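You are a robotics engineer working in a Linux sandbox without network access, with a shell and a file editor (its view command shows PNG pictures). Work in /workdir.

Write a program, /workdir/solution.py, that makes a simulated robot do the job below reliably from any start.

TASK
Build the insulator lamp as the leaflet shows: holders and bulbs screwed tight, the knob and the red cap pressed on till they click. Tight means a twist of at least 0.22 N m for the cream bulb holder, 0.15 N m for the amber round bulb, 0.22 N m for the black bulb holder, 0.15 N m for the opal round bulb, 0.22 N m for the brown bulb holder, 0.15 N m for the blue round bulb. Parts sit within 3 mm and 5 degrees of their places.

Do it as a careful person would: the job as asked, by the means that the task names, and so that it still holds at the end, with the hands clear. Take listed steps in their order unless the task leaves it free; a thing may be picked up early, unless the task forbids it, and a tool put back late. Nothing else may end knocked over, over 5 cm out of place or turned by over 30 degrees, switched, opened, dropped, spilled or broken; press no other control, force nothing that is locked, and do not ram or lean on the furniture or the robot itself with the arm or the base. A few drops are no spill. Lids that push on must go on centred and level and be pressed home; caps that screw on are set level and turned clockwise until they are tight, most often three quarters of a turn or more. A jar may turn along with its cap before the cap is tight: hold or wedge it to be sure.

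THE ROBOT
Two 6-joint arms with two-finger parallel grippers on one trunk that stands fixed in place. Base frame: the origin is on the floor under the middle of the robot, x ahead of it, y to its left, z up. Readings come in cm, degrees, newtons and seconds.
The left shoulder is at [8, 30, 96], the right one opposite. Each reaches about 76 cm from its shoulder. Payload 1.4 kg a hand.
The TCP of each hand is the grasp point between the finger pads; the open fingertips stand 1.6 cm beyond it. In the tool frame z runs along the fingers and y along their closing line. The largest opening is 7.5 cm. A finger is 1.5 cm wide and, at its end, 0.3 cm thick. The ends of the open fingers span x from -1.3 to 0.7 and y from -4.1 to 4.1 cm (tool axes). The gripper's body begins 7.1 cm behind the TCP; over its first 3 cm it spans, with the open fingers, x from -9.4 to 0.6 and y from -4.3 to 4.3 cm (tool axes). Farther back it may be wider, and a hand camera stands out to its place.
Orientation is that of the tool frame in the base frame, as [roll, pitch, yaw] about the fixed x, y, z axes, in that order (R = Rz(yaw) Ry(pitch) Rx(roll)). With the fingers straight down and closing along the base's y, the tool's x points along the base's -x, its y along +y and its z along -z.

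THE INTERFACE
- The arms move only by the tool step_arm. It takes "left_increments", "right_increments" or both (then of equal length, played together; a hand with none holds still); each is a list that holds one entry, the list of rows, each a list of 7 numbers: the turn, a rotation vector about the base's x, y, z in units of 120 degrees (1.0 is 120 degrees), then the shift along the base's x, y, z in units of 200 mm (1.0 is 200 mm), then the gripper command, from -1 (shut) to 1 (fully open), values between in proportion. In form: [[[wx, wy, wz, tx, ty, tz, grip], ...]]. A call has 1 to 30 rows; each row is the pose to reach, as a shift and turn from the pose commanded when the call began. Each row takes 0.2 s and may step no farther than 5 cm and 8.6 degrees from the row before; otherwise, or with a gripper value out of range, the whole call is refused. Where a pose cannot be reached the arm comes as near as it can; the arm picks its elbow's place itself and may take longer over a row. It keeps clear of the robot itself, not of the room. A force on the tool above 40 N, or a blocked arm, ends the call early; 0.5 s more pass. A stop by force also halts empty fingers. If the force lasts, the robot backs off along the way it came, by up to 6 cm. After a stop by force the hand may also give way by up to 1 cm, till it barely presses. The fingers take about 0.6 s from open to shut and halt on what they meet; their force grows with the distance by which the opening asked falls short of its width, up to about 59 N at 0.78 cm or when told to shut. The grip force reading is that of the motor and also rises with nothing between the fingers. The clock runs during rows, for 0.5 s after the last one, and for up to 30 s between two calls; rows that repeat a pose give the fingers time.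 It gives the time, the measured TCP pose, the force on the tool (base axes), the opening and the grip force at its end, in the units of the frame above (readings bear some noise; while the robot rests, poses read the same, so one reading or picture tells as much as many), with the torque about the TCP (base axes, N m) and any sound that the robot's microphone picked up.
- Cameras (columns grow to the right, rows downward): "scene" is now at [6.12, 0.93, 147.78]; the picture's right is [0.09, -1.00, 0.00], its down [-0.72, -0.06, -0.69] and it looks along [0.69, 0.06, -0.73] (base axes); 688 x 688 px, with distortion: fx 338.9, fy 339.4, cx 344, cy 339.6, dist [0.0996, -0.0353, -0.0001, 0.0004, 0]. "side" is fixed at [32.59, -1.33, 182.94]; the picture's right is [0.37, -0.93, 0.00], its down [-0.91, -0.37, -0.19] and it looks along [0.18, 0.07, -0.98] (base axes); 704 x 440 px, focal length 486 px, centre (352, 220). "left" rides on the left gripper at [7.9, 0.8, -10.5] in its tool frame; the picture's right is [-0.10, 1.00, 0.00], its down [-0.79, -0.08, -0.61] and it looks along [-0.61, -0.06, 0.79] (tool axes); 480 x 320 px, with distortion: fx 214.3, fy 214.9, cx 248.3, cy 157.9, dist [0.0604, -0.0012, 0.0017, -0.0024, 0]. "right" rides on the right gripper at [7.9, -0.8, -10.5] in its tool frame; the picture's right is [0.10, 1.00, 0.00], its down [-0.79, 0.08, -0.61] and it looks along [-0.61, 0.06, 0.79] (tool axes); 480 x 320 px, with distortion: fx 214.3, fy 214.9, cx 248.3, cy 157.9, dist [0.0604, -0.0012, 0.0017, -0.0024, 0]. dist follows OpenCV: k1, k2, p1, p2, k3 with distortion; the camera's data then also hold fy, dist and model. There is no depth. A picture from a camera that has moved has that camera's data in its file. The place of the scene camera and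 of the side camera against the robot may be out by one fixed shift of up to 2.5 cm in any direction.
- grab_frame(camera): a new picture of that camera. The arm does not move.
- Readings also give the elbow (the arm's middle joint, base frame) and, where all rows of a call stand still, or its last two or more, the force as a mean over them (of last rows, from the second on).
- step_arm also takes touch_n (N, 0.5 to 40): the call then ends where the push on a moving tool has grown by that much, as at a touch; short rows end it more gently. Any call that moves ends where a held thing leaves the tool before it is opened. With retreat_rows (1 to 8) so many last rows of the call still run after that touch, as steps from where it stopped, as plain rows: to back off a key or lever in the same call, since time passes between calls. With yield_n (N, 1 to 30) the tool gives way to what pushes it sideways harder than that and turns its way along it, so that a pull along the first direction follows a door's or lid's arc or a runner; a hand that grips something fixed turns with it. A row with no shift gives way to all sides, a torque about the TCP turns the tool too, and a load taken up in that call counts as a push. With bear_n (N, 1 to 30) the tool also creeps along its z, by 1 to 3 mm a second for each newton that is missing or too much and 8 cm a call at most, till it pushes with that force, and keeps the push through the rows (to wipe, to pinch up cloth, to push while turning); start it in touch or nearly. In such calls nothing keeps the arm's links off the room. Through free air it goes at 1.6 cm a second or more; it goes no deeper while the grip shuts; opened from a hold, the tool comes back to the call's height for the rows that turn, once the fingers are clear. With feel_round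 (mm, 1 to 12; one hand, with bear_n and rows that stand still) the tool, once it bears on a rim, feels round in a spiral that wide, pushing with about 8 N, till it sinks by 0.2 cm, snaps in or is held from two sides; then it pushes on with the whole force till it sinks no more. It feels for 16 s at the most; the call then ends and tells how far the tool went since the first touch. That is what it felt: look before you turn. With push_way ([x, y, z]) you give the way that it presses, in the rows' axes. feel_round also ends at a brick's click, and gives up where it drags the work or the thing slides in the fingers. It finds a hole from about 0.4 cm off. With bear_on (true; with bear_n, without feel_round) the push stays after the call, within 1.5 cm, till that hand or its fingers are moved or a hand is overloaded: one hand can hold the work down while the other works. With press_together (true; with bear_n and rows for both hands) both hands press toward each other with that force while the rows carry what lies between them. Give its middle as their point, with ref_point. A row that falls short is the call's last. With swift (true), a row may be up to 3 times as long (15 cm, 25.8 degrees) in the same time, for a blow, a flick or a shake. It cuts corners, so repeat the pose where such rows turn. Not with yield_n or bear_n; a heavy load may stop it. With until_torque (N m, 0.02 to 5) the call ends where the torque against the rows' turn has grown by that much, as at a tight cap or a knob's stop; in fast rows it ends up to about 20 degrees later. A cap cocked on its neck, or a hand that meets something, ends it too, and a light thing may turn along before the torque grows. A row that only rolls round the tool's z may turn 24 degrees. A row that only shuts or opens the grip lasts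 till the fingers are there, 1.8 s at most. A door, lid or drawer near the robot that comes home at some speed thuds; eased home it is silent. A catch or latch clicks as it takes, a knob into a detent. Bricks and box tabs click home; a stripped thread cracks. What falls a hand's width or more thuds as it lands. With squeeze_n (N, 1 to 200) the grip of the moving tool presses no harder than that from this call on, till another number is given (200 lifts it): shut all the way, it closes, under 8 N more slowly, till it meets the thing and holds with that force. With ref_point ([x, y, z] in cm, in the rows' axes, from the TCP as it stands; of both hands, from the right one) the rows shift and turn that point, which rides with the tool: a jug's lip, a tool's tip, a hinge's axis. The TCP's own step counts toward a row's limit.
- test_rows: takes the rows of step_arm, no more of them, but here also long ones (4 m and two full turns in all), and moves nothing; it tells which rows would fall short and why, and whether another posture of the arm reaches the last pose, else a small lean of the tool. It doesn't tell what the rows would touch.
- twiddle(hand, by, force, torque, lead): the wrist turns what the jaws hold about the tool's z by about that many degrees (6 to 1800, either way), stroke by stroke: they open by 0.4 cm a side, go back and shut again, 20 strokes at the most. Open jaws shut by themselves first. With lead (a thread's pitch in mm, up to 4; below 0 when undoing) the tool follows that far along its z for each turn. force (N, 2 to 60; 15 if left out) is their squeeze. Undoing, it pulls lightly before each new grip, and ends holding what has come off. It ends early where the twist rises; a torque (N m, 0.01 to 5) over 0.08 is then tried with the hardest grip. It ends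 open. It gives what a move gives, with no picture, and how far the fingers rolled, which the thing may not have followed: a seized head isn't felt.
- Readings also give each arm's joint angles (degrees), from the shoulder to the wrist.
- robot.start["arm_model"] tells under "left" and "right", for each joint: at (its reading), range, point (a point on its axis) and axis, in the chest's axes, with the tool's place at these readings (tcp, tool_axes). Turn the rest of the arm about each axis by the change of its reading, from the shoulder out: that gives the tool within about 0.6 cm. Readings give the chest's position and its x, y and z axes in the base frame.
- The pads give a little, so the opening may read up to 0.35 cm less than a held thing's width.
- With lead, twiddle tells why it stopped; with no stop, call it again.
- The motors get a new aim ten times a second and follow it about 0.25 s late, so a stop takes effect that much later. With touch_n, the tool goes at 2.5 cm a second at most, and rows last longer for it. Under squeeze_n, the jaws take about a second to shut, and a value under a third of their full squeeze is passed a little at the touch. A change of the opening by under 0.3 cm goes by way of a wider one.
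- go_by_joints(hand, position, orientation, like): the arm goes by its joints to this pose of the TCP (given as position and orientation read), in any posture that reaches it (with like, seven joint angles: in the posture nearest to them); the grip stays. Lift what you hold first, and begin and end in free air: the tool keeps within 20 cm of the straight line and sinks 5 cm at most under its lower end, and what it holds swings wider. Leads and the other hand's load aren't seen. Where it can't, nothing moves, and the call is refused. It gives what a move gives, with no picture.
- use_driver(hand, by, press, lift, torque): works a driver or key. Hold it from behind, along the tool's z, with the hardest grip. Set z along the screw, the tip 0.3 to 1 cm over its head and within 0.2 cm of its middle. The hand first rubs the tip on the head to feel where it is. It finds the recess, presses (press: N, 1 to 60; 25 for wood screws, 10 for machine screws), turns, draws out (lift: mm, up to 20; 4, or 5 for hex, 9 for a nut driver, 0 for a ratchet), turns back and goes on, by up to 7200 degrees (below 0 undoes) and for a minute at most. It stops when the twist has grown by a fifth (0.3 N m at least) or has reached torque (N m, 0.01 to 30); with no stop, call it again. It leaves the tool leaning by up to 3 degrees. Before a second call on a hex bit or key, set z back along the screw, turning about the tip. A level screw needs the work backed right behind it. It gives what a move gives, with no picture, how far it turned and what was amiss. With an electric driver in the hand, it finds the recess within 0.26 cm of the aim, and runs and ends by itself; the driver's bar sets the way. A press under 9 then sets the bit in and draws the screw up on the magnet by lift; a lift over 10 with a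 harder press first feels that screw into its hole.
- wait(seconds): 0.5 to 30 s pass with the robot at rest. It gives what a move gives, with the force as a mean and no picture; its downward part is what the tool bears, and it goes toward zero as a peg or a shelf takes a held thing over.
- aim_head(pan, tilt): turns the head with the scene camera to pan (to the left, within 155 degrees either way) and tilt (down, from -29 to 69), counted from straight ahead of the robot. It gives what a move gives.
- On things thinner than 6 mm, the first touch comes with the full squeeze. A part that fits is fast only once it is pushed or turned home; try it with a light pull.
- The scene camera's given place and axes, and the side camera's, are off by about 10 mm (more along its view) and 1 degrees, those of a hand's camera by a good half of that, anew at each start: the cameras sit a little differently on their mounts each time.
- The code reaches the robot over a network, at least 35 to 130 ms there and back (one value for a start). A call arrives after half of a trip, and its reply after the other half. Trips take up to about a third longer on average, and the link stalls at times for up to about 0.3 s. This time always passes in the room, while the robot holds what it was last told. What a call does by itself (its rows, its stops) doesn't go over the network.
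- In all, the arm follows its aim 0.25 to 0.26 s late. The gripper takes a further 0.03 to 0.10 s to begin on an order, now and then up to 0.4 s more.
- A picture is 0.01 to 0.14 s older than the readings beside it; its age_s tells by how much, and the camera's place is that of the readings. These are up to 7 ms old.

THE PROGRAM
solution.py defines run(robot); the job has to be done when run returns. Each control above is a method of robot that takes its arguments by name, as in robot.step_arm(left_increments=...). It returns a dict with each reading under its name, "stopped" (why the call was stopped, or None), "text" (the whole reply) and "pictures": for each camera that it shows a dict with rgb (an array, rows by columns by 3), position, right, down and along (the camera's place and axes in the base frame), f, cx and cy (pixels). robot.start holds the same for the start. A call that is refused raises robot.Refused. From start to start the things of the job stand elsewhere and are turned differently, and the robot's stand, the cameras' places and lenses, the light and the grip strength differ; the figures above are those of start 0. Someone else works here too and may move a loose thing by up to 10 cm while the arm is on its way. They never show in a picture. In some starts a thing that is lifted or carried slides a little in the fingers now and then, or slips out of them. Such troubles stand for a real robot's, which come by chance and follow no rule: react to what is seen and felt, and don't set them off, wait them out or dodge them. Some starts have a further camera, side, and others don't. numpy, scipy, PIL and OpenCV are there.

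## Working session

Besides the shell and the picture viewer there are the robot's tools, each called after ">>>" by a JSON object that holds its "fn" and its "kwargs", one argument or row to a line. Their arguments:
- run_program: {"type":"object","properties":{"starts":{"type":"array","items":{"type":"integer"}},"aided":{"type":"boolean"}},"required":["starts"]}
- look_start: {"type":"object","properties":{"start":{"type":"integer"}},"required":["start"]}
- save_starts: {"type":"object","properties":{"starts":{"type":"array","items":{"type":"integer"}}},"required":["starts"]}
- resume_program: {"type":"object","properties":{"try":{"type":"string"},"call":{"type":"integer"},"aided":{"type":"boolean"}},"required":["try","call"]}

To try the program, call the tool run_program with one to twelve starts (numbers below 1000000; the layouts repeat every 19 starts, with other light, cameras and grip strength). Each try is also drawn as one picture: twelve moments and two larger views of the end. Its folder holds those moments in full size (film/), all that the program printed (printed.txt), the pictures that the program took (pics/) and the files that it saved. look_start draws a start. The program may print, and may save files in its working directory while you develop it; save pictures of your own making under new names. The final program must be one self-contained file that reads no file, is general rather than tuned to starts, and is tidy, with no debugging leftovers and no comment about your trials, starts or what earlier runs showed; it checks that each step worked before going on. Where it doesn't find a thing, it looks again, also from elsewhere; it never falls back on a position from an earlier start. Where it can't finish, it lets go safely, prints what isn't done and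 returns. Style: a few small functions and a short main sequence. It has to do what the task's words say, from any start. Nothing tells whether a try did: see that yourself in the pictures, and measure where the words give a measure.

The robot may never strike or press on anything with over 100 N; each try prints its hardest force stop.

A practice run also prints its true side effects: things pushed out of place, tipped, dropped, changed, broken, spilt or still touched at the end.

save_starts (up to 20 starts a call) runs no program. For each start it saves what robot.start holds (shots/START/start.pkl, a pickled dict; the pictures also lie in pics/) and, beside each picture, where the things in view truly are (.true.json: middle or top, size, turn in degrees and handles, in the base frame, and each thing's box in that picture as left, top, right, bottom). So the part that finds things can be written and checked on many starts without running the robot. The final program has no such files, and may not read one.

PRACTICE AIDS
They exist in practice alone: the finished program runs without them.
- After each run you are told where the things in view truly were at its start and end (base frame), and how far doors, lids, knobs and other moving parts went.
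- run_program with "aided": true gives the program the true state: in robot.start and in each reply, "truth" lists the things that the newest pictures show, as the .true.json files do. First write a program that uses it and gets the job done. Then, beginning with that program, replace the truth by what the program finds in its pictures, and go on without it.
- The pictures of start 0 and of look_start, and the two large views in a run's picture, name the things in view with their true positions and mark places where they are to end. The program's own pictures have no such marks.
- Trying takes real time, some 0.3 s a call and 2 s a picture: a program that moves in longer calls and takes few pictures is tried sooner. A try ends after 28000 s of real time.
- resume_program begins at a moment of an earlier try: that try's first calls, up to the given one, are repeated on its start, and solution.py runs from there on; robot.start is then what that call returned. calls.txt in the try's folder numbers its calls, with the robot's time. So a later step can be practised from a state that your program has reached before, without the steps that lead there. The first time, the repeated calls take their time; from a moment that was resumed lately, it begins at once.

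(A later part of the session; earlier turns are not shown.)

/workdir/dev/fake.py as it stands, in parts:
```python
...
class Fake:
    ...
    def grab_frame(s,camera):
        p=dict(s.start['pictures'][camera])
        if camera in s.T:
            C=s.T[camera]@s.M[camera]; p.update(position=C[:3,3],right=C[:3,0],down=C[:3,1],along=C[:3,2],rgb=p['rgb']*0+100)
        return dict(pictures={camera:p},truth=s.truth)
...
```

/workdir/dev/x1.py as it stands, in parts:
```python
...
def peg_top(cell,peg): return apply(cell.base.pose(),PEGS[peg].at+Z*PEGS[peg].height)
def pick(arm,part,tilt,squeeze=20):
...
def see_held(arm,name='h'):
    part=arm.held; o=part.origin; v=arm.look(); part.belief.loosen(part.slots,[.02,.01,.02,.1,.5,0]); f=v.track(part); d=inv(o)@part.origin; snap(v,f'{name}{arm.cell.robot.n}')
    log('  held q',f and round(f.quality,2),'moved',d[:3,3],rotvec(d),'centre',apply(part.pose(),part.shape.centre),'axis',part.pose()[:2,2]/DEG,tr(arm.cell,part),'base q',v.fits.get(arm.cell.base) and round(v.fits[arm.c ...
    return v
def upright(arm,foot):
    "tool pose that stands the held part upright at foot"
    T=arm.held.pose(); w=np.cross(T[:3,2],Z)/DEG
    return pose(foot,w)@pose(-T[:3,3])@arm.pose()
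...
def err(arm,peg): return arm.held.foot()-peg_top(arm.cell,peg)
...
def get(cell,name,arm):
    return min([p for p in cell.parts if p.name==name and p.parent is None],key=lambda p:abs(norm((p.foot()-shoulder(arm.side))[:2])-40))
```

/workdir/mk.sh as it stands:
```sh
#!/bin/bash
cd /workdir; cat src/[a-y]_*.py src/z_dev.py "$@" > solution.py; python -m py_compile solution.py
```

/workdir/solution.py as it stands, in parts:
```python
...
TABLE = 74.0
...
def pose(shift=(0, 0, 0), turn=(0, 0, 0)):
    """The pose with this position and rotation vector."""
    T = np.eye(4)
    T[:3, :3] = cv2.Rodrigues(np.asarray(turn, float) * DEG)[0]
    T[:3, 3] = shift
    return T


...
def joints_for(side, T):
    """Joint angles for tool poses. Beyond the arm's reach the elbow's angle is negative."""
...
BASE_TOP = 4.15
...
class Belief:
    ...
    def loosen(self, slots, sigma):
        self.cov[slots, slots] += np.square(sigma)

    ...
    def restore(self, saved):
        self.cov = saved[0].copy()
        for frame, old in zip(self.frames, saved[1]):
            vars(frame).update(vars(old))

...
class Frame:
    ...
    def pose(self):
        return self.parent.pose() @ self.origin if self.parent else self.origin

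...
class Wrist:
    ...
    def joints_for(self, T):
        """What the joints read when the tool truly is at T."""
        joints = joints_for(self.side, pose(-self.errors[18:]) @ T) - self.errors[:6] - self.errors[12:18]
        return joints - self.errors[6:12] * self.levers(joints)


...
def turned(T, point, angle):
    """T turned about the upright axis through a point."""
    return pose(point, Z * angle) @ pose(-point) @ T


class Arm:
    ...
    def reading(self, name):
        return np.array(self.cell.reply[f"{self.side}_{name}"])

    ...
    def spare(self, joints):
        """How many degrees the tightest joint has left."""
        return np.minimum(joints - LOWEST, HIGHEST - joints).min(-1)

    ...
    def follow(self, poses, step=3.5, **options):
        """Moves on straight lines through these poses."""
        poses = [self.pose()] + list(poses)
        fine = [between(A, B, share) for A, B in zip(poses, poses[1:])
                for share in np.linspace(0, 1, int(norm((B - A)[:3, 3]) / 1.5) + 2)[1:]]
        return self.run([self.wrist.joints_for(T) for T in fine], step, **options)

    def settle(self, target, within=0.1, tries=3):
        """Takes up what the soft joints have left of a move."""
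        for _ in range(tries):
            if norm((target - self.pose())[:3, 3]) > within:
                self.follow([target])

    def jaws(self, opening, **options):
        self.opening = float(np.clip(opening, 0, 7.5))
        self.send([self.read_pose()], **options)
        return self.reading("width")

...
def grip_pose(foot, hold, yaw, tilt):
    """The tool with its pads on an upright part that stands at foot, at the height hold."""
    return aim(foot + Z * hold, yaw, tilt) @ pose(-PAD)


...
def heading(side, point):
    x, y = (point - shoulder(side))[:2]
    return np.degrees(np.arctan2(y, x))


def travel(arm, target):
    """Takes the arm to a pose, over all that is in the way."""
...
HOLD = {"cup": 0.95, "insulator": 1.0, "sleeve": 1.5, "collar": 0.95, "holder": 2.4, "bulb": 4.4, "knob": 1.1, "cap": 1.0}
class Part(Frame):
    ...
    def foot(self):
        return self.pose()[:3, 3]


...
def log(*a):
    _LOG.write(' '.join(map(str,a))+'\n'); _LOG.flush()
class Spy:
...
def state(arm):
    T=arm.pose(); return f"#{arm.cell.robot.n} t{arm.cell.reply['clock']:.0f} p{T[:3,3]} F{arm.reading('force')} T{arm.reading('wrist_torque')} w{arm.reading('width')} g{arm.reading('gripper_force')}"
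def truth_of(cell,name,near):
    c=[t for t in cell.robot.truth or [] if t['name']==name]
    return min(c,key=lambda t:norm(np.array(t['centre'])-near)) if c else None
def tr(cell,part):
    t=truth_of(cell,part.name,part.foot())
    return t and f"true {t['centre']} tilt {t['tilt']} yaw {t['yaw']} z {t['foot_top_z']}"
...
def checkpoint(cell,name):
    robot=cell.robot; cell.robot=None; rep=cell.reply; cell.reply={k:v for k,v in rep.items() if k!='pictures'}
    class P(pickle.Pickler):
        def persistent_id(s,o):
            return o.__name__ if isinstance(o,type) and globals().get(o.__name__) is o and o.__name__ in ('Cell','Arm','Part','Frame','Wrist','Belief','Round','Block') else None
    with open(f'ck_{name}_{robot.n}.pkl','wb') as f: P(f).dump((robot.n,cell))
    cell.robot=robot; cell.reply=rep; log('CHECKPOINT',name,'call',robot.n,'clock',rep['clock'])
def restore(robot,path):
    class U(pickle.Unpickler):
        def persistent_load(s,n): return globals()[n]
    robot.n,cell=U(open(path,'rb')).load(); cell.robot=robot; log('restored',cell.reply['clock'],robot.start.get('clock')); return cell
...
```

```bash
cd /workdir/runs/006_start17 && cut -c1-260 dbg.txt && cat printed.txt && ls
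```

```text
15 parts
cal [41.3 24.7 96. ] [-0.1  -0.02 -0.17] [-0.11 -1.51  1.44] 0.78 0.76 0.81 0.78 0.80 0.72 0.79 0.57
cal [43.3 14.7 92. ] [-0.05  0.04 -0.04] [-0.77 -0.01 -0.01] 0.83 0.70 0.77 0.80 0.67 0.80 0.77 0.74 0.71
cal [41.3 20.7 92. ] [ 0.05 -0.13  0.06] [ 0.44 -0.03 -0.03] 0.76 0.77 0.76 0.77 0.76 0.68
cal [43.3 22.7 90. ] [-0.26 -0.06  0.09] [ 0.08 -0.13  0.17] 0.77 0.75
[-0.09 -0.45 -0.81 -0.5  -0.24  1.4   0.    0.01  0.01  0.02  0.03  0.03 -0.05 -0.01 -0.06 -0.07  0.05  0.13 -0.35 -0.1  -0.22]
CHECKPOINT cal call 11 clock 18.2
PICK brass cup [37.46 28.58 74.  ] cost 0.6196305787900307 yaw -2.5888077615473857 tilt 40
 pre [37.48 28.58 74.  ] 0.6770412202579866 true [37.5, 28.6, 74.6] tilt 0 yaw 172.0 z [74.0, 75.2]
 at [-0.17 -0.06 -0.06]
 at [0.1  0.06 0.1 ] #17 t24 p[36.89 28.54 75.74] F[-0.5  0.   0.4] T[ 0.   -0.02 -0.01] w6.2 g0.2
 at [ 0.15 -0.06  0.08] 0.6488800716563848
 shut #19 t27 p[36.87 28.7  75.72] F[-1.1 -0.1 -0.1] T[ 0.02 -0.03  0.02] w4.48 g16.1
  held q 0.66 moved [ 0.06 -0.01 -0.01] [ 0.08 -0.68 -0.  ] centre [37.23 28.48 80.24] axis [-0.02 -0.04] true [37.3, 28.5, 80.2] tilt 1 yaw 172.0 z [79.5, 80.8] base q 0.7
 up #21 t28 p[36.57 28.52 81.38] F[ 1.   0.3 -1.7] T[ 0.   -0.06  0.01] w4.48 g16.2
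OVER short rod [52.52 22.97 84.  ] cost 0.450482754296083 yaw -8.589576564285498
  held q 0.75 moved [ 0.03 -0.   -0.  ] [-0.1  -0.09  0.  ] centre [52.57 22.93 87.35] axis [-0.97 -0.01] true [52.5, 23.0, 87.3] tilt 0 yaw 166.0 z [86.7, 87.9] base q 0.71
  held q 0.78 moved [ 0.02 -0.   -0.  ] [-0.1  -0.01  0.  ] centre [52.86 22.86 86.48] axis [-0.84  0.26] true [52.8, 22.9, 86.4] tilt 0 yaw 166.0 z [85.8, 87.0] base q 0.74
CHECKPOINT cup call 25 clock 32.8
  held q 0.75 moved [ 0.02 -0.   -0.01] [ 0.   -0.13 -0.  ] centre [52.5  22.91 84.88] axis [-0.02  0.1 ] true [52.4, 22.9, 84.8] tilt 1 yaw 166.0 z [84.2, 85.5] base q 0.71
 try (0, 0) err [ 0.02 -0.07  0.28] #29 t36 p[51.79 23.03 86.04] F[-0.2 -0.2 -0.3] T[ 0.03  0.03 -0.03] w4.48 g16.3
     [ 0.13 -0.14  0.01] #30 t37 p[51.89 22.95 85.76] F[ 1.7 -0.4  0.4] T[ 0.03  0.   -0.01] w4.48 g16.2
     [ 0.14 -0.07 -0.31] #31 t38 p[51.9  23.03 85.44] F[-0.7 -0.1  0.5] T[-0.01  0.04  0.  ] w4.48 g16.4
     [ 0.18 -0.21 -0.42] #32 t40 p[51.94 22.89 85.33] F[-3.6  1.7  2.2] T[ 0.01 -0.01 -0.03] w4.48 g15.3
     [ 0.22 -0.09 -0.56] #33 t41 p[51.97 23.02 85.19] F[-3.5  0.4  2. ] T[ 0.06 -0.01  0.02] w4.48 g16.0
  held q 0.27 moved [ 0. -0. -0.] [ 0.  0. -0.] centre [52.77 22.9  84.19] axis [-0.82  0.2 ] true [52.6, 22.9, 84.2] tilt 13 yaw 166.0 z [83.0, 85.3] base q 0.69
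  held q 0.34 moved [ 0.  0. -0.] [-0. -0.  0.] centre [52.44 23.02 84.74] axis [0.3  0.02] true [52.3, 23.0, 84.7] tilt 14 yaw 166.0 z [83.6, 85.9] base q 0.71
 try (0.12, 0) err [-0.04  0.04  0.14] #39 t45 p[51.73 23.14 85.9 ] F[-1.9 -0.1 -0.8] T[ 0.03 -0.05  0.03] w4.48 g16.4
     [ 0.09 -0.06 -0.1 ] #40 t46 p[51.85 23.04 85.66] F[-0.7 -0.1 -0.3] T[ 0.   -0.01 -0.01] w4.48 g16.7
     [ 0.06 -0.08 -0.46] #41 t47 p[51.82 23.02 85.29] F[ 0.1 -0.1  1. ] T[-0.02  0.04 -0.05] w4.48 g16.1
     [ 0.09 -0.07 -0.84] #42 t48 p[51.85 23.03 84.92] F[-0.1 -0.1  0.8] T[0.02 0.03 0.02] w4.48 g16.0
     [ 0.04 -0.07 -1.21] #43 t49 p[51.81 23.03 84.54] F[-0.7 -0.4  1.2] T[-0.02  0.    0.01] w4.48 g16.9
  held q 0.36 moved [ 0. -0. -0.] [0. 0. 0.] centre [52.59 22.94 83.45] axis [ 0.02 -0.  ] true [52.4, 23.0, 83.4] tilt 14 yaw 166.0 z [82.3, 84.6] base q 0.71
  held q 0.39 moved [ 0. -0.  0.] [ 0. -0. -0.] centre [52.56 23.09 85.12] axis [-0.3   0.02] true [52.4, 23.1, 85.1] tilt 13 yaw 166.0 z [84.0, 86.2] base q 0.72
 try (0, 0.12) err [0.09 0.1  0.52] #49 t53 p[51.83 23.2  86.27] F[-0.1 -0.2  0. ] T[-0.01  0.    0.05] w4.48 g16.3
     [ 0.04  0.07 -0.05] #50 t54 p[51.79 23.17 85.71] F[-0.4  0.   0.3] T[-0.03  0.05 -0.01] w4.48 g16.0
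     [ 0.21  0.08 -0.27] #51 t56 p[51.95 23.18 85.47] F[-0.8  0.1  0.8] T[0.01 0.   0.01] w4.48 g15.9
     [ 0.35  0.01 -0.41] #52 t57 p[52.07 23.12 85.33] F[-1.8 -0.7  1.4] T[ 0.    0.04 -0.01] w4.48 g15.7
     [ 0.38  0.01 -0.46] #53 t58 p[52.1  23.12 85.28] F[-1.5 -0.6  1.4] T[0.02 0.   0.  ] w4.48 g16.7
  held q 0.33 moved [ 0. -0. -0.] [0. 0. 0.] centre [52.86 22.95 84.24] axis [-1.16  0.33] true [52.7, 23.0, 84.2] tilt 15 yaw 165.0 z [83.0, 85.4] base q 0.7
  held q 0.31 moved [ 0. -0. -0.] [ 0. -0.  0.] centre [52.36 23.07 85.3 ] axis [-0.44 -0.06] true [52.2, 23.1, 85.3] tilt 15 yaw 165.0 z [84.1, 86.4] base q 0.73
 try (-0.2, 0) err [-0.1   0.09  0.7 ] #59 t62 p[51.63 23.19 86.45] F[-0.7  0.7  0. ] T[ 0.    0.   -0.01] w4.48 g16.6
     [-0.03  0.04  0.35] #60 t63 p[51.71 23.14 86.1 ] F[-2.1 -0.3 -0.1] T[-0.02  0.11 -0.02] w4.48 g16.0
     [ 0.02  0.04 -0.01] #61 t64 p[51.75 23.14 85.74] F[0.9 0.2 0.5] T[-0.03  0.04  0.02] w4.48 g16.0
     [ 0.18  0.04 -0.24] #62 t65 p[51.9  23.14 85.51] F[-0.1  0.   0.4] T[-0.06  0.    0.  ] w4.48 g16.0
     [ 0.31  0.03 -0.39] #63 t66 p[52.02 23.14 85.34] F[ 0.6 -0.5  1.8] T[ 0.01  0.03 -0.01] w4.48 g15.9
  held q 0.33 moved [ 0. -0. -0.] [ 0.  0. -0.] centre [52.82 22.99 84.29] axis [-1.35  0.04] true [52.6, 23.0, 84.3] tilt 14 yaw 165.0 z [83.1, 85.4] base q 0.7
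  held q 0.32 moved [ 0. -0. -0.] [0. 0. 0.] centre [52.53 22.94 84.94] axis [-0.11 -0.29] true [52.4, 23.0, 84.9] tilt 15 yaw 165.0 z [83.7, 86.1] base q 0.73
 try (0, -0.2) err [ 0.07 -0.04  0.34] #69 t70 p[51.82 23.05 86.1 ] F[-0.2 -0.1  0.1] T[-0.01  0.04 -0.04] w4.48 g16.2
     [ 0.07 -0.07 -0.1 ] #70 t72 p[51.81 23.02 85.65] F[ 0.5 -0.2  0.1] T[ 0.   -0.01  0.01] w4.48 g15.9
     [ 0.11 -0.09 -0.48] #71 t73 p[51.85 23.   85.27] F[-0.8  0.1 -0.8] T[-0.02 -0.03  0.01] w4.48 g15.5
     [ 0.11 -0.11 -0.83] #72 t74 p[51.86 22.98 84.93] F[-0.8  1.1 -1.3] T[-0.02  0.01 -0.06] w4.48 g16.6
     [ 0.14  0.05 -1.11] #73 t76 p[51.88 23.14 84.65] F[0.3 0.8 0.7] T[0.07 0.03 0.01] w4.48 g16.1
  held q 0.36 moved [ 0. -0. -0.] [ 0.  0. -0.] centre [52.59 22.92 83.55] axis [-0.21 -0.19] true [52.4, 22.9, 83.5] tilt 15 yaw 165.0 z [82.3, 84.7] base q 0.7
  held q 0.33 moved [-0.  0.  0.] [-0. -0.  0.] centre [52.66 22.87 84.75] axis [0.34 0.27] true [52.5, 22.9, 84.7] tilt 16 yaw 165.0 z [83.5, 85.9] base q 0.72
 try (0.3, 0) err [ 0.2  -0.12  0.15] #79 t80 p[51.95 22.99 85.91] F[-2.5  0.8 -1. ] T[0.   0.   0.01] w4.48 g16.0
     [ 0.22 -0.26 -0.24] #80 t82 p[51.97 22.85 85.52] F[ 2.4  0.4 -1. ] T[-0.04  0.06 -0.01] w4.48 g16.2
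     [ 0.3  -0.07 -0.46] #81 t83 p[52.05 23.04 85.3 ] F[-0.4 -0.1 -0.2] T[ 0.01 -0.02  0.01] w4.48 g15.9
     [ 0.3  -0.13 -0.57] #82 t84 p[52.04 22.98 85.19] F[-1.5  0.4  1.3] T[-0.01  0.03 -0.02] w4.48 g16.2
     [ 0.35 -0.14 -0.72] #83 t85 p[52.08 22.98 85.03] F[ 0.1 -0.4  3.1] T[0.02 0.02 0.05] w4.44 g15.0
  held q 0.45 moved [0.02 0.01 0.24] [ 0.06 -1.75 -0.  ] centre [52.84 22.87 84.16] axis [-2.11  0.41] true [52.6, 22.9, 83.9] tilt 35 yaw 162.0 z [82.0, 85.7] base q 0.72
  held q 0.47 moved [-0.02  0.    0.02] [ 0.09  0.01 -0.  ] centre [52.62 22.92 85.27] axis [-0.48 -0.09] true [52.4, 23.0, 84.9] tilt 36 yaw 162.0 z [83.0, 86.8] base q 0.75
 try (0, 0) err [ 0.17 -0.07  0.67] #89 t90 p[51.94 23.02 86.17] F[ 0.1 -0.2  0.6] T[-0.02  0.    0.  ] w4.44 g16.5
     [ 0.37 -0.07  0.22] #90 t91 p[52.13 23.02 85.72] F[1.1 0.2 0.3] T[ 0.    0.04 -0.01] w4.44 g16.0
     [ 0.38 -0.08 -0.15] #91 t92 p[52.15 23.01 85.35] F[0.5 0.  0.1] T[0.01 0.02 0.  ] w4.44 g16.7
     [ 0.38 -0.02 -0.46] #92 t93 p[52.15 23.07 85.05] F[-0.6  0.2  1.8] T[ 0.01  0.01 -0.01] w4.44 g16.4
     [ 0.38 -0.12 -0.46] #93 t94 p[52.14 22.97 85.04] F[ 0.4 -0.7  4.2] T[ 0.02  0.05 -0.03] w4.44 g16.5
  held q 0.47 moved [-0.02 -0.    0.02] [ 0.08 -0.4   0.  ] centre [52.81 22.91 84.21] axis [-1.4  0.1] true [52.7, 22.9, 83.9] tilt 36 yaw 161.0 z [81.9, 85.8] base q 0.71
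 low [ 1.37 -0.18 -2.22] #95 t96 p[53.09 22.91 83.24] F[-5.6  1.1 11.1] T[-0.01  0.05 -0.02] w4.44 g17.8
   #96 > stopped in row 2 (left hand): the force on the tool changed by as much as was asked; the commanded pose now lies on the row's line, as far along as the tool got | stopped in row 2 (left hand): the force on the tool changed by as much as was asked; the
 touch 3.3208215807070047 #96 t98 p[53.51 22.76 82.92] F[ 2.4  0.3 -0.6] T[-0.05  0.08  0.01] w4.28 g15.8
 open #97 t98 p[53.28 22.93 82.85] F[ 0.4 -0.1 -0.7] T[-0.03  0.   -0.04] w5.6 g0.1
 after [52.45 22.99 78.15] 0.08827202235504292 true [52.8, 22.9, 83.9] tilt 44 yaw 148.0 z [81.4, 86.3]
PICK brown insulator [37.76 43.33 74.  ] cost 0.3797142196371635 yaw 22.77518740836143 tilt 40
 pre [37.78 43.35 74.  ] 0.7906788518573521 true [37.7, 43.2, 75.8] tilt 0 yaw 106.0 z [74.0, 77.6]
 at [ 0.08  0.01 -0.02]
 at [ 0.08  0.01 -0.02] #103 t106 p[37.25 43.15 75.92] F[-0.2 -0.6  1.4] T[-0.01  0.02  0.  ] w6.0 g0.1
 at [ 0.15 -0.05 -0.04] 0.7734706965367911
 shut #105 t108 p[37.36 43.36 75.89] F[-1.1 -0.6  1.4] T[ 0.   -0.02 -0.01] w4.36 g16.5
  held q 0.83 moved [-0.03  0.01 -0.05] [ 0.34 -0.21 -0.  ] centre [37.24 43.13 81.24] axis [1.   0.13] true [37.1, 43.0, 81.1] tilt 1 yaw 106.0 z [79.3, 83.0] base q None
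 up #107 t110 p[36.91 43.   81.39] F[-0.1  0.3 -1. ] T[ 0.04 -0.01  0.01] w4.36 g16.0
OVER short rod [52.44 22.99 84.  ] cost 0.0076001417665640955 yaw -8.583627635218557
  held q 0.76 moved [-0.   -0.   -0.01] [ 0.11 -0.2  -0.  ] centre [52.31 23.32 88.4 ] axis [-0.11 -0.53] true [52.1, 23.3, 88.4] tilt 1 yaw 74.0 z [86.5, 90.2] base q None
  held q 0.76 moved [-0.01  0.   -0.  ] [ 0.01  0.47 -0.  ] centre [52.51 23.16 87.43] axis [ 0.33 -0.19] true [52.3, 23.2, 87.4] tilt 1 yaw 75.0 z [85.6, 89.2] base q None
CHECKPOINT insulator call 111 clock 115.1
  held q 0.75 moved [0.01 0.   0.  ] [ 0.05  0.78 -0.  ] centre [51.96 22.97 85.54] axis [ 2.13 -0.11] true [51.9, 22.9, 85.8] tilt 3 yaw 74.0 z [83.9, 87.7] base q 0.48
 try (0, 0) err [-0.54 -0.02 -0.26] #115 t118 p[51.59 23.03 85.7 ] F[-1.9 -0.5 -0.7] T[-0.02 -0.02 -0.04] w4.36 g16.5
     [-0.36 -0.08 -0.31] #116 t120 p[51.75 22.99 85.64] F[ 1.  -0.5  0.7] T[ 0.01 -0.01  0.03] w4.36 g16.0
     [-0.01 -0.05 -0.53] #117 t122 p[52.07 23.02 85.41] F[-0.4  0.1 -1.2] T[ 0.03 -0.08  0.04] w4.36 g16.2
     [ 0.02  0.06 -0.94] #118 t123 p[52.11 23.11 85.  ] F[ 2.   0.3 -1.4] T[0.01 0.04 0.  ] w4.36 g16.1
     [-0.01 -0.   -1.29] #119 t124 p[52.08 23.06 84.65] F[ 1.5  0.1 -0.7] T[ 0.   -0.02  0.01] w4.36 g16.2
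  held q 0.76 moved [0. 0. 0.] [-0.04  0.18 -0.  ] centre [52.43 22.98 84.41] axis [1.1  0.17] true [52.4, 22.9, 84.6] tilt 2 yaw 74.0 z [82.8, 86.5] base q 0.46
  held q 0.77 moved [-0.01 -0.    0.  ] [0.03 0.21 0.  ] centre [52.6  23.01 86.32] axis [-0.17 -0.24] true [52.5, 23.0, 86.5] tilt 1 yaw 74.0 z [84.7, 88.4] base q 0.45
 try (0.12, 0) err [0.17 0.02 0.52] #125 t128 p[52.21 23.08 86.45] F[ 1.7 -1.3 -0.8] T[-0.02  0.03 -0.01] w4.36 g16.1
     [0.24 0.15 0.22] #126 t130 p[52.27 23.2  86.16] F[ 1.4 -0.1 -0.7] T[-0.03  0.03  0.  ] w4.36 g15.8
     [ 0.17  0.03 -0.31] #127 t131 p[52.2  23.07 85.62] F[-2.2  0.5 -1. ] T[-0.04 -0.01  0.01] w4.36 g16.9
     [ 0.21  0.06 -0.64] #128 t132 p[52.24 23.11 85.29] F[ 0.3 -0.2 -0.3] T[ 0.01  0.01 -0.05] w4.36 g16.4
     [ 0.17  0.16 -0.97] #129 t133 p[52.21 23.21 84.96] F[ 1.2 -0.6 -1. ] T[ 0.    0.03 -0.01] w4.36 g16.2
  held q 0.77 moved [-0.  0. -0.] [ 0.05  0.26 -0.  ] centre [52.62 22.99 84.91] axis [-0.17 -0.36] true [52.5, 23.0, 85.0] tilt 1 yaw 74.0 z [83.2, 86.9] base q 0.69
  held q 0.76 moved [-0.01 -0.    0.  ] [0.02 0.04 0.  ] centre [52.34 23.19 85.94] axis [0.22 0.08] true [52.2, 23.1, 86.1] tilt 1 yaw 74.0 z [84.3, 87.9] base q 0.54
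 try (0, 0.12) err [-0.1   0.19  0.14] #135 t137 p[51.96 23.26 86.07] F[-1.9  0.8 -0.7] T[ 0.03 -0.02 -0.06] w4.36 g16.4
     [-0.08 -0.   -0.15] #136 t139 p[51.97 23.06 85.78] F[ 1.4 -0.1 -0.2] T[-0.02  0.02 -0.01] w4.36 g16.0
     [ 0.03 -0.03 -0.57] #137 t140 p[52.06 23.04 85.36] F[-1.5  0.7 -0.8] T[-0.02 -0.02 -0.02] w4.36 g16.4
     [-0.03 -0.08 -1.03] #138 t142 p[52.02 22.99 84.9 ] F[-2.9  0.7 -1.4] T[-0.03 -0.02 -0.01] w4.36 g16.3
     [ 0.02  0.07 -1.34] #139 t143 p[52.07 23.14 84.59] F[-1.  -0.8 -1.7] T[0.01 0.01 0.02] w4.36 g16.0
  held q 0.75 moved [-0.  0.  0.] [0.01 0.02 0.  ] centre [52.47 23.09 84.51] axis [-0.06  0.27] true [52.3, 23.1, 84.7] tilt 0 yaw 74.0 z [82.9, 86.5] base q 0.54
  held q 0.77 moved [-0. -0. -0.] [ 0.02  0.01 -0.  ] centre [52.07 22.9  86.13] axis [ 0.08 -0.2 ] true [51.9, 22.9, 86.3] tilt 1 yaw 74.0 z [84.4, 88.1] base q 0.52
 try (-0.2, 0) err [-0.36 -0.08  0.33] #145 t148 p[51.69 22.97 86.26] F[-2.6  0.9 -1.1] T[ 0.01 -0.05 -0.03] w4.36 g16.8
     [-0.31 -0.12 -0.01] #146 t149 p[51.75 22.93 85.92] F[-0.5  0.3 -0.6] T[ 0.01  0.02 -0.03] w4.36 g16.7
     [-0.21 -0.08 -0.26] #147 t150 p[51.83 22.98 85.67] F[ 0.3  0.8 -1. ] T[-0.03  0.    0.02] w4.36 g16.1
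     [ 0.   -0.08 -0.45] #148 t151 p[52.02 22.97 85.48] F[ 1.9  0.7 -0.7] T[0.02 0.03 0.06] w4.36 g16.2
     [ 0.04  0.01 -1.08] #149 t153 p[52.07 23.06 84.85] F[ 1.9 -0.2 -0.6] T[-0.03  0.01  0.01] w4.36 g16.4
  held q 0.78 moved [-0.01  0.    0.  ] [0.03 0.08 0.  ] centre [52.41 22.94 84.72] axis [-0.66 -0.24] true [52.3, 22.9, 84.9] tilt 1 yaw 74.0 z [83.0, 86.7] base q 0.55
  held q 0.78 moved [ 0.  0. -0.] [ 0.01 -0.04 -0.  ] centre [52.39 22.75 86.17] axis [-0.2   0.02] true [52.3, 22.7, 86.3] tilt 0 yaw 74.0 z [84.4, 88.1] base q 0.69
 try (0, -0.2) err [-0.03 -0.24  0.37] #155 t158 p[52.02 22.82 86.3 ] F[ 0.  -0.3 -1.3] T[ 0.04  0.02 -0.01] w4.36 g15.9
     [-0.01 -0.21 -0.11] #156 t159 p[52.04 22.86 85.82] F[ 0.  -0.3  0.4] T[ 0.01  0.02 -0.01] w4.36 g16.3
     [ 0.03 -0.18 -0.4 ] #157 t161 p[52.07 22.88 85.53] F[-0.5 -0.2 -1. ] T[0.01 0.03 0.03] w4.36 g16.1
     [ 0.13 -0.22 -0.47] #158 t162 p[52.16 22.83 85.46] F[-1.5 -0.4  0. ] T[-0.02  0.06 -0.01] w4.36 g16.3
     [ 0.16 -0.18 -0.5 ] #159 t163 p[52.18 22.87 85.42] F[-2.4  0.9  4.5] T[0.06 0.07 0.  ] w4.36 g16.5
  held q 0.77 moved [-0. -0. -0.] [ 0.01  0.03 -0.  ] centre [52.6  22.86 85.4 ] axis [-0.91 -0.19] true [52.5, 22.8, 85.5] tilt 1 yaw 74.0 z [83.7, 87.3] base q 0.67
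  held q 0.77 moved [ 0.  0. -0.] [0.02 0.04 0.  ] centre [52.64 22.84 85.97] axis [ 0.29 -0.12] true [52.5, 22.8, 86.1] tilt 1 yaw 74.0 z [84.3, 87.9] base q 0.59
 try (0.3, 0) err [ 0.2  -0.15  0.17] #165 t167 p[52.26 22.91 86.11] F[-1.   0.3 -0.6] T[-0.01 -0.01 -0.02] w4.36 g16.2
     [ 0.24 -0.09 -0.24] #166 t169 p[52.3  22.97 85.7 ] F[ 0.   1.3 -0.3] T[-0.04  0.01  0.  ] w4.36 g16.2
     [ 0.32 -0.06 -0.4 ] #167 t170 p[52.38 23.   85.54] F[-1.1  0.6  1.9] T[0.   0.05 0.02] w4.36 g16.1
     [ 0.34 -0.07 -0.43] #168 t171 p[52.39 22.99 85.5 ] F[-4.1  0.5  4.9] T[0.04 0.1  0.03] w4.36 g16.2
     [ 0.33 -0.08 -0.46] #169 t172 p[52.38 22.98 85.47] F[-4.4  0.5  5.2] T[ 0.    0.07 -0.02] w4.36 g16.7
  held q 0.8 moved [-0.    0.    0.01] [0.02 0.39 0.  ] centre [52.78 22.9  85.43] axis [0.42 0.12] true [52.6, 22.9, 85.6] tilt 1 yaw 74.0 z [83.7, 87.4] base q 0.56
  held q 0.79 moved [-0.01 -0.   -0.  ] [0.03 0.37 0.  ] centre [52.36 23.   86.37] axis [ 0.17 -0.01] true [52.2, 23.0, 86.5] tilt 1 yaw 74.0 z [84.7, 88.3] base q 0.6
 try (0, 0) err [-0.07  0.01  0.57] #175 t176 p[51.97 23.07 86.5 ] F[-0.2  0.5 -1. ] T[-0.04  0.01  0.  ] w4.36 g16.2
     [ 0.03 -0.01  0.17] #176 t177 p[52.06 23.06 86.1 ] F[-0.8 -1.3 -1. ] T[-0.01  0.04 -0.02] w4.36 g16.5
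     [ 0.06  0.01 -0.14] #177 t178 p[52.1  23.07 85.78] F[-0.4 -0.6 -0.9] T[-0.02  0.    0.03] w4.36 g15.8
     [ 0.11  0.02 -0.5 ] #178 t179 p[52.15 23.08 85.42] F[ 0.3 -0.6 -0.7] T[-0.04  0.    0.01] w4.36 g15.7
     [ 0.05  0.01 -1.03] #179 t180 p[52.09 23.07 84.9 ] F[ 0.   0.1 -0.2] T[-0.04  0.02 -0.01] w4.36 g16.3
  held q 0.78 moved [-0.01  0.    0.  ] [0.02 0.05 0.  ] centre [52.49 22.99 84.84] axis [ 0.04 -0.09] true [52.4, 23.0, 84.9] tilt 0 yaw 73.0 z [83.1, 86.8] base q 0.6
 low [ 0.04 -0.02 -3.84] #181 t182 p[52.09 23.04 82.08] F[-0.2 -0.4  0. ] T[ 0.02  0.02 -0.02] w4.36 g16.7
   #182 > stopped in row 6 (left hand): the force on the tool changed by as much as was asked; the commanded pose now lies on the row's line, as far along as the tool got | stopped in row 6 (left hand): the force on the tool changed by as much as was asked; th
 touch -0.12890971110947191 #182 t184 p[52.18 23.05 81.14] F[-0.7  0.1  1. ] T[-0.04  0.    0.01] w4.36 g16.2
 open #183 t185 p[52.29 23.05 81.1 ] F[-0.1  0.  -0.7] T[ 0.01  0.01 -0.03] w5.36 g0.0
 after [52.43 23.02 79.3 ] 0.7316115897554417 true [52.5, 23.0, 81.2] tilt 0 yaw 73.0 z [79.4, 83.0]
CHECKPOINT end call 185 clock 186.3
calls.txt
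ck_cal_11.pkl
ck_cup_25.pkl
ck_end_185.pkl
ck_insulator_111.pkl
dbg.txt
film
film.png
h107.jpg
h109.jpg
h111.jpg
h115.jpg
h125.jpg
h135.jpg
h145.jpg
h155.jpg
h165.jpg
h175.jpg
h21.jpg
h23.jpg
h25.jpg
h29.jpg
h39.jpg
h49.jpg
h59.jpg
h69.jpg
h79.jpg
h89.jpg
i120.jpg
i130.jpg
i140.jpg
i150.jpg
i160.jpg
i170.jpg
i180.jpg
i34.jpg
i44.jpg
i54.jpg
i64.jpg
i74.jpg
i84.jpg
i94.jpg
p104.jpg
p18.jpg
pics
printed.txt
r185.jpg
r99.jpg
solution.py
```

```bash
cd /workdir/runs/006_start17 && python - <<'EOF'
import cv2,numpy as np
ims=[cv2.imread(f'{n}.jpg')[:480,160:800] for n in ('p18','h25','i34','p104','h125','r185')]
cv2.imwrite('/workdir/v/a.png',np.vstack([np.hstack(ims[:3]),np.hstack(ims[3:])]))
EOF
ls pics | head -5; ls pics | wc -l; head -c 600 calls.txt
```

```text
000_left.json
000_left.png
000_right.json
000_right.png
000_scene.json
98
1 2.9 s step_arm
2 6.9 s step_arm
3 7.0 s grab_frame
4 10.3 s step_arm
5 10.5 s grab_frame
6 12.7 s step_arm
7 12.8 s grab_frame
8 16.1 s step_arm
9 16.2 s grab_frame
10 18.2 s step_arm
11 18.3 s grab_frame
12 20.1 s step_arm
13 20.2 s grab_frame
14 21.6 s step_arm
15 22.8 s step_arm
16 23.6 s step_arm
17 24.5 s step_arm
18 24.6 s grab_frame
19 26.9 s step_arm
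20 28.4 s step_arm
21 28.5 s grab_frame
22 31.0 s step_arm
23 31.1 s grab_frame
24 32.8 s step_arm
25 32.9 s grab_frame
26 33.9 s step_arm
27 34.8 s step_arm
28 35.6 s step_arm
29 35.8 s grab_frame
30 37.0 s step_arm
31 38.0 s step_arm
3
```

View /workdir/v/a.png

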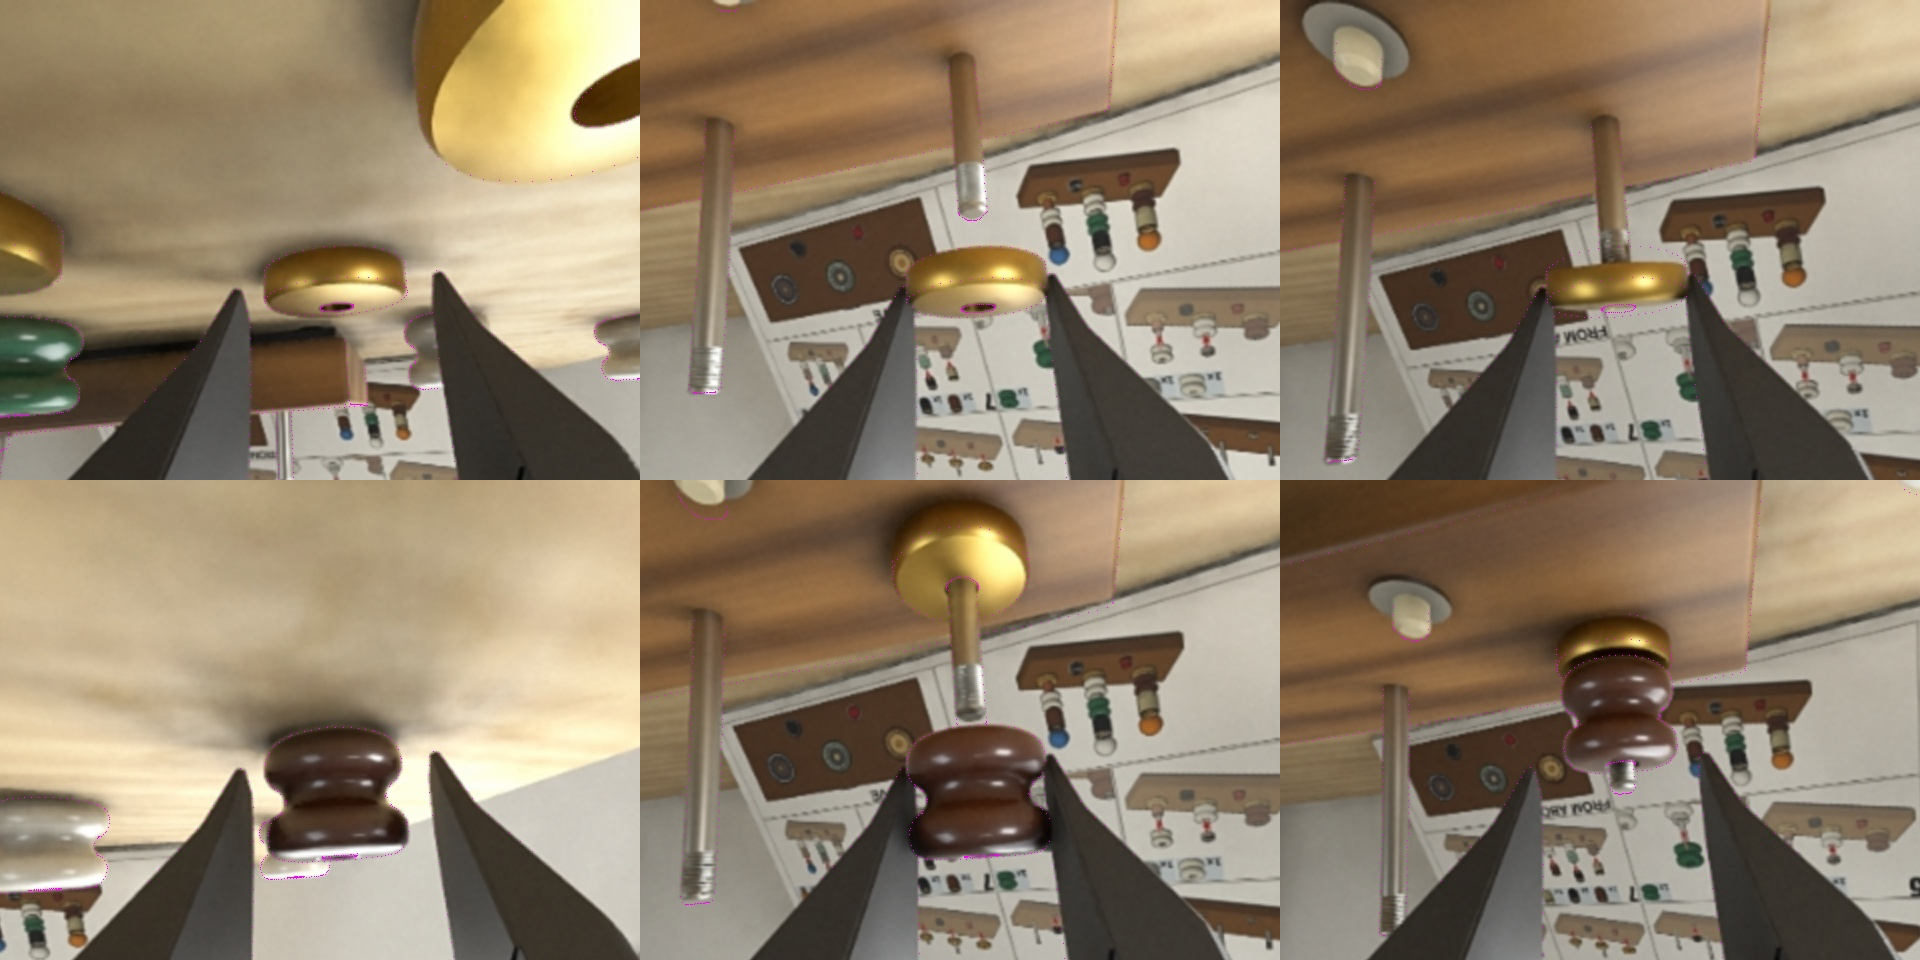

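```bash
cd /workdir
cat > dev/x3.py <<'EOF'
def spin(arm,centre,angle,**kw):
    T=arm.pose(); n=int(abs(angle)/4)+1
    return arm.run([arm.wrist.joints_for(turned(T,centre,angle*(i+1)/n)) for i in range(n)],kw.pop('step',1.5),**kw)
def yaw_of(arm): v=arm.pose()[:3,1]; return np.degrees(np.arctan2(-v[0],v[1]))
def peek(arm,part):
    arm.cell.robot.grab_frame(camera=arm.side); t=truth_of(arm.cell,'oak lamp base',part.foot()); return f"{tr(arm.cell,part)} base {t and (t['centre'],t['yaw'])}"
def run(robot):
    robot=Spy(robot)
    try:
        cell=restore(robot,'/workdir/runs/006_start17/ck_end_185.pkl'); L,R=cell.arms; peg='short rod'
        cell.belief.loosen(L.wrist.slots[18:],[.1,.1,.15])
        seat=TABLE+BASE_TOP+4.8; part=get(cell,'cream bulb holder',L); pick(L,part,40,200)
        top=peg_top(cell,peg); h=heading('left',top); hold=HOLD['holder']
        log([(d,round(float(L.spare(joints_for('left',grip_pose(top*[1,1,0]+Z*seat,hold,h+d,40)))))) for d in range(-90,91,10)])
        travel(L,grip_pose(top+Z*3,hold,h+45,40)); see_held(L)
        for up in (1.5,.8,.3): L.follow([upright(L,peg_top(cell,peg)+Z*up)],1); see_held(L); log('err',err(L,peg))
        checkpoint(cell,'holder')
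        L.follow([upright(L,peg_top(cell,peg)-Z*1.6)],.4,touch_n=4); log('touch',err(L,peg),state(L)); see_held(L)
        checkpoint(cell,'touch')
        for stroke in range(9):
            for k in range(3):
                kw=dict(bear_n=3,push_way=[0,0,-1]) if stroke==0 else {}
                spin(L,part.foot(),-30,**kw); log(stroke,'yaw %.0f'%yaw_of(L),err(L,peg),state(L),peek(L,part))
                if abs(L.reading('wrist_torque')[2])>.9: raise Exception('tight')
            L.jaws(4.8); o=part.foot(); spin(L,o,90,step=3)
            G=grip_pose(peg_top(cell,peg)*[1,1,0]+Z*o[2],hold,h+45,40); L.settle(G); log('  back',(G-L.pose())[:3,3],peek(L,part)); L.jaws(0); log('  shut',state(L))
            checkpoint(cell,f's{stroke}')
    except Exception: log(traceback.format_exc())
EOF
./mk.sh dev/x1.py dev/x3.py
```

```text
(no output)
```

>>> {"fn": "resume_program", "kwargs": {
  "try": "006_start17",
  "call": 185,
  "aided": true
}}

```text
start 17: the program ran to its end; ended at 332 s after 128 calls; force stops 0; side effects: il holder is still touched; picture: runs/007_start17/film.png
truly, at the start (base frame, cm): oak lamp base middle [51.3, 12.7, 81.5], turned -88.0 degrees; brass cup middle [37.5, 28.6, 74.6], turned 172.0 degrees; brown insulator middle [37.7, 43.2, 75.8], turned 106.0 degrees; brass cup middle [28.8, 33.0, 74.6], turned 94.0 degrees; white insulator middle [47.0, 33.3, 75.8], turned -25.0 degrees; steel collar middle [31.2, -15.6, 74.7], turned 165.0 degrees; green insulator middle [40.3, 15.1, 75.8], turned -137.0 degrees; brass cup middle [31.5, 21.0, 74.6], turned 37.0 degrees; copper sleeve middle [33.0, 10.1, 75.4], turned 125.0 degrees; white insulator middle [52.4, 45.2, 75.8], turned -91.0 degrees; cream bulb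 holder middle [38.1, -24.3, 76.5], turned -103.0 degrees; amber round bulb middle [29.5, -25.7, 77.8], turned -175.0 degrees; black bulb holder middle [45.3, -38.8, 76.5], turned 179.0 degrees; opal round bulb middle [50.8, -26.6, 77.8], turned 135.0 degrees; brown bulb holder middle [23.9, -5.2, 76.5], turned 97.0 degrees; blue round bulb middle [58.2, -11.6, 77.8], turned 108.0 degrees
truly, at the end (base frame, cm): oak lamp base middle [51.3, 12.7, 81.5], turned -88.0 degrees; brass cup middle [52.5, 23.0, 78.8], turned 158.0 degrees; brown insulator middle [52.5, 23.0, 81.2], turned 74.0 degrees; brass cup middle [28.8, 33.0, 74.6], turned 94.0 degrees; white insulator middle [47.0, 33.3, 75.8], turned -25.0 degrees; steel collar middle [31.2, -15.6, 74.7], turned 165.0 degrees; green insulator middle [40.3, 15.1, 75.8], turned -137.0 degrees; brass cup middle [31.5, 21.0, 74.6], turned 37.0 degrees; copper sleeve middle [33.0, 10.1, 75.4], turned 125.0 degrees; white insulator middle [52.4, 45.2, 75.8], turned -91.0 degrees; cream bulb holder middle [52.4, 23.0, 85.7], turned -73.0 degrees; amber round bulb middle [29.5, -25.7, 77.8], turned -175.0 degrees; black bulb holder middle [45.3, -38.8, 76.5], turned 179.0 degrees; opal round bulb middle [50.8, -26.6, 77.8], turned 135.0 degrees; brown bulb holder middle [23.9, -5.2, 76.5], turned 97.0 degrees; blue round bulb middle [58.2, -11.6, 77.8], turned 108.0 degrees
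```

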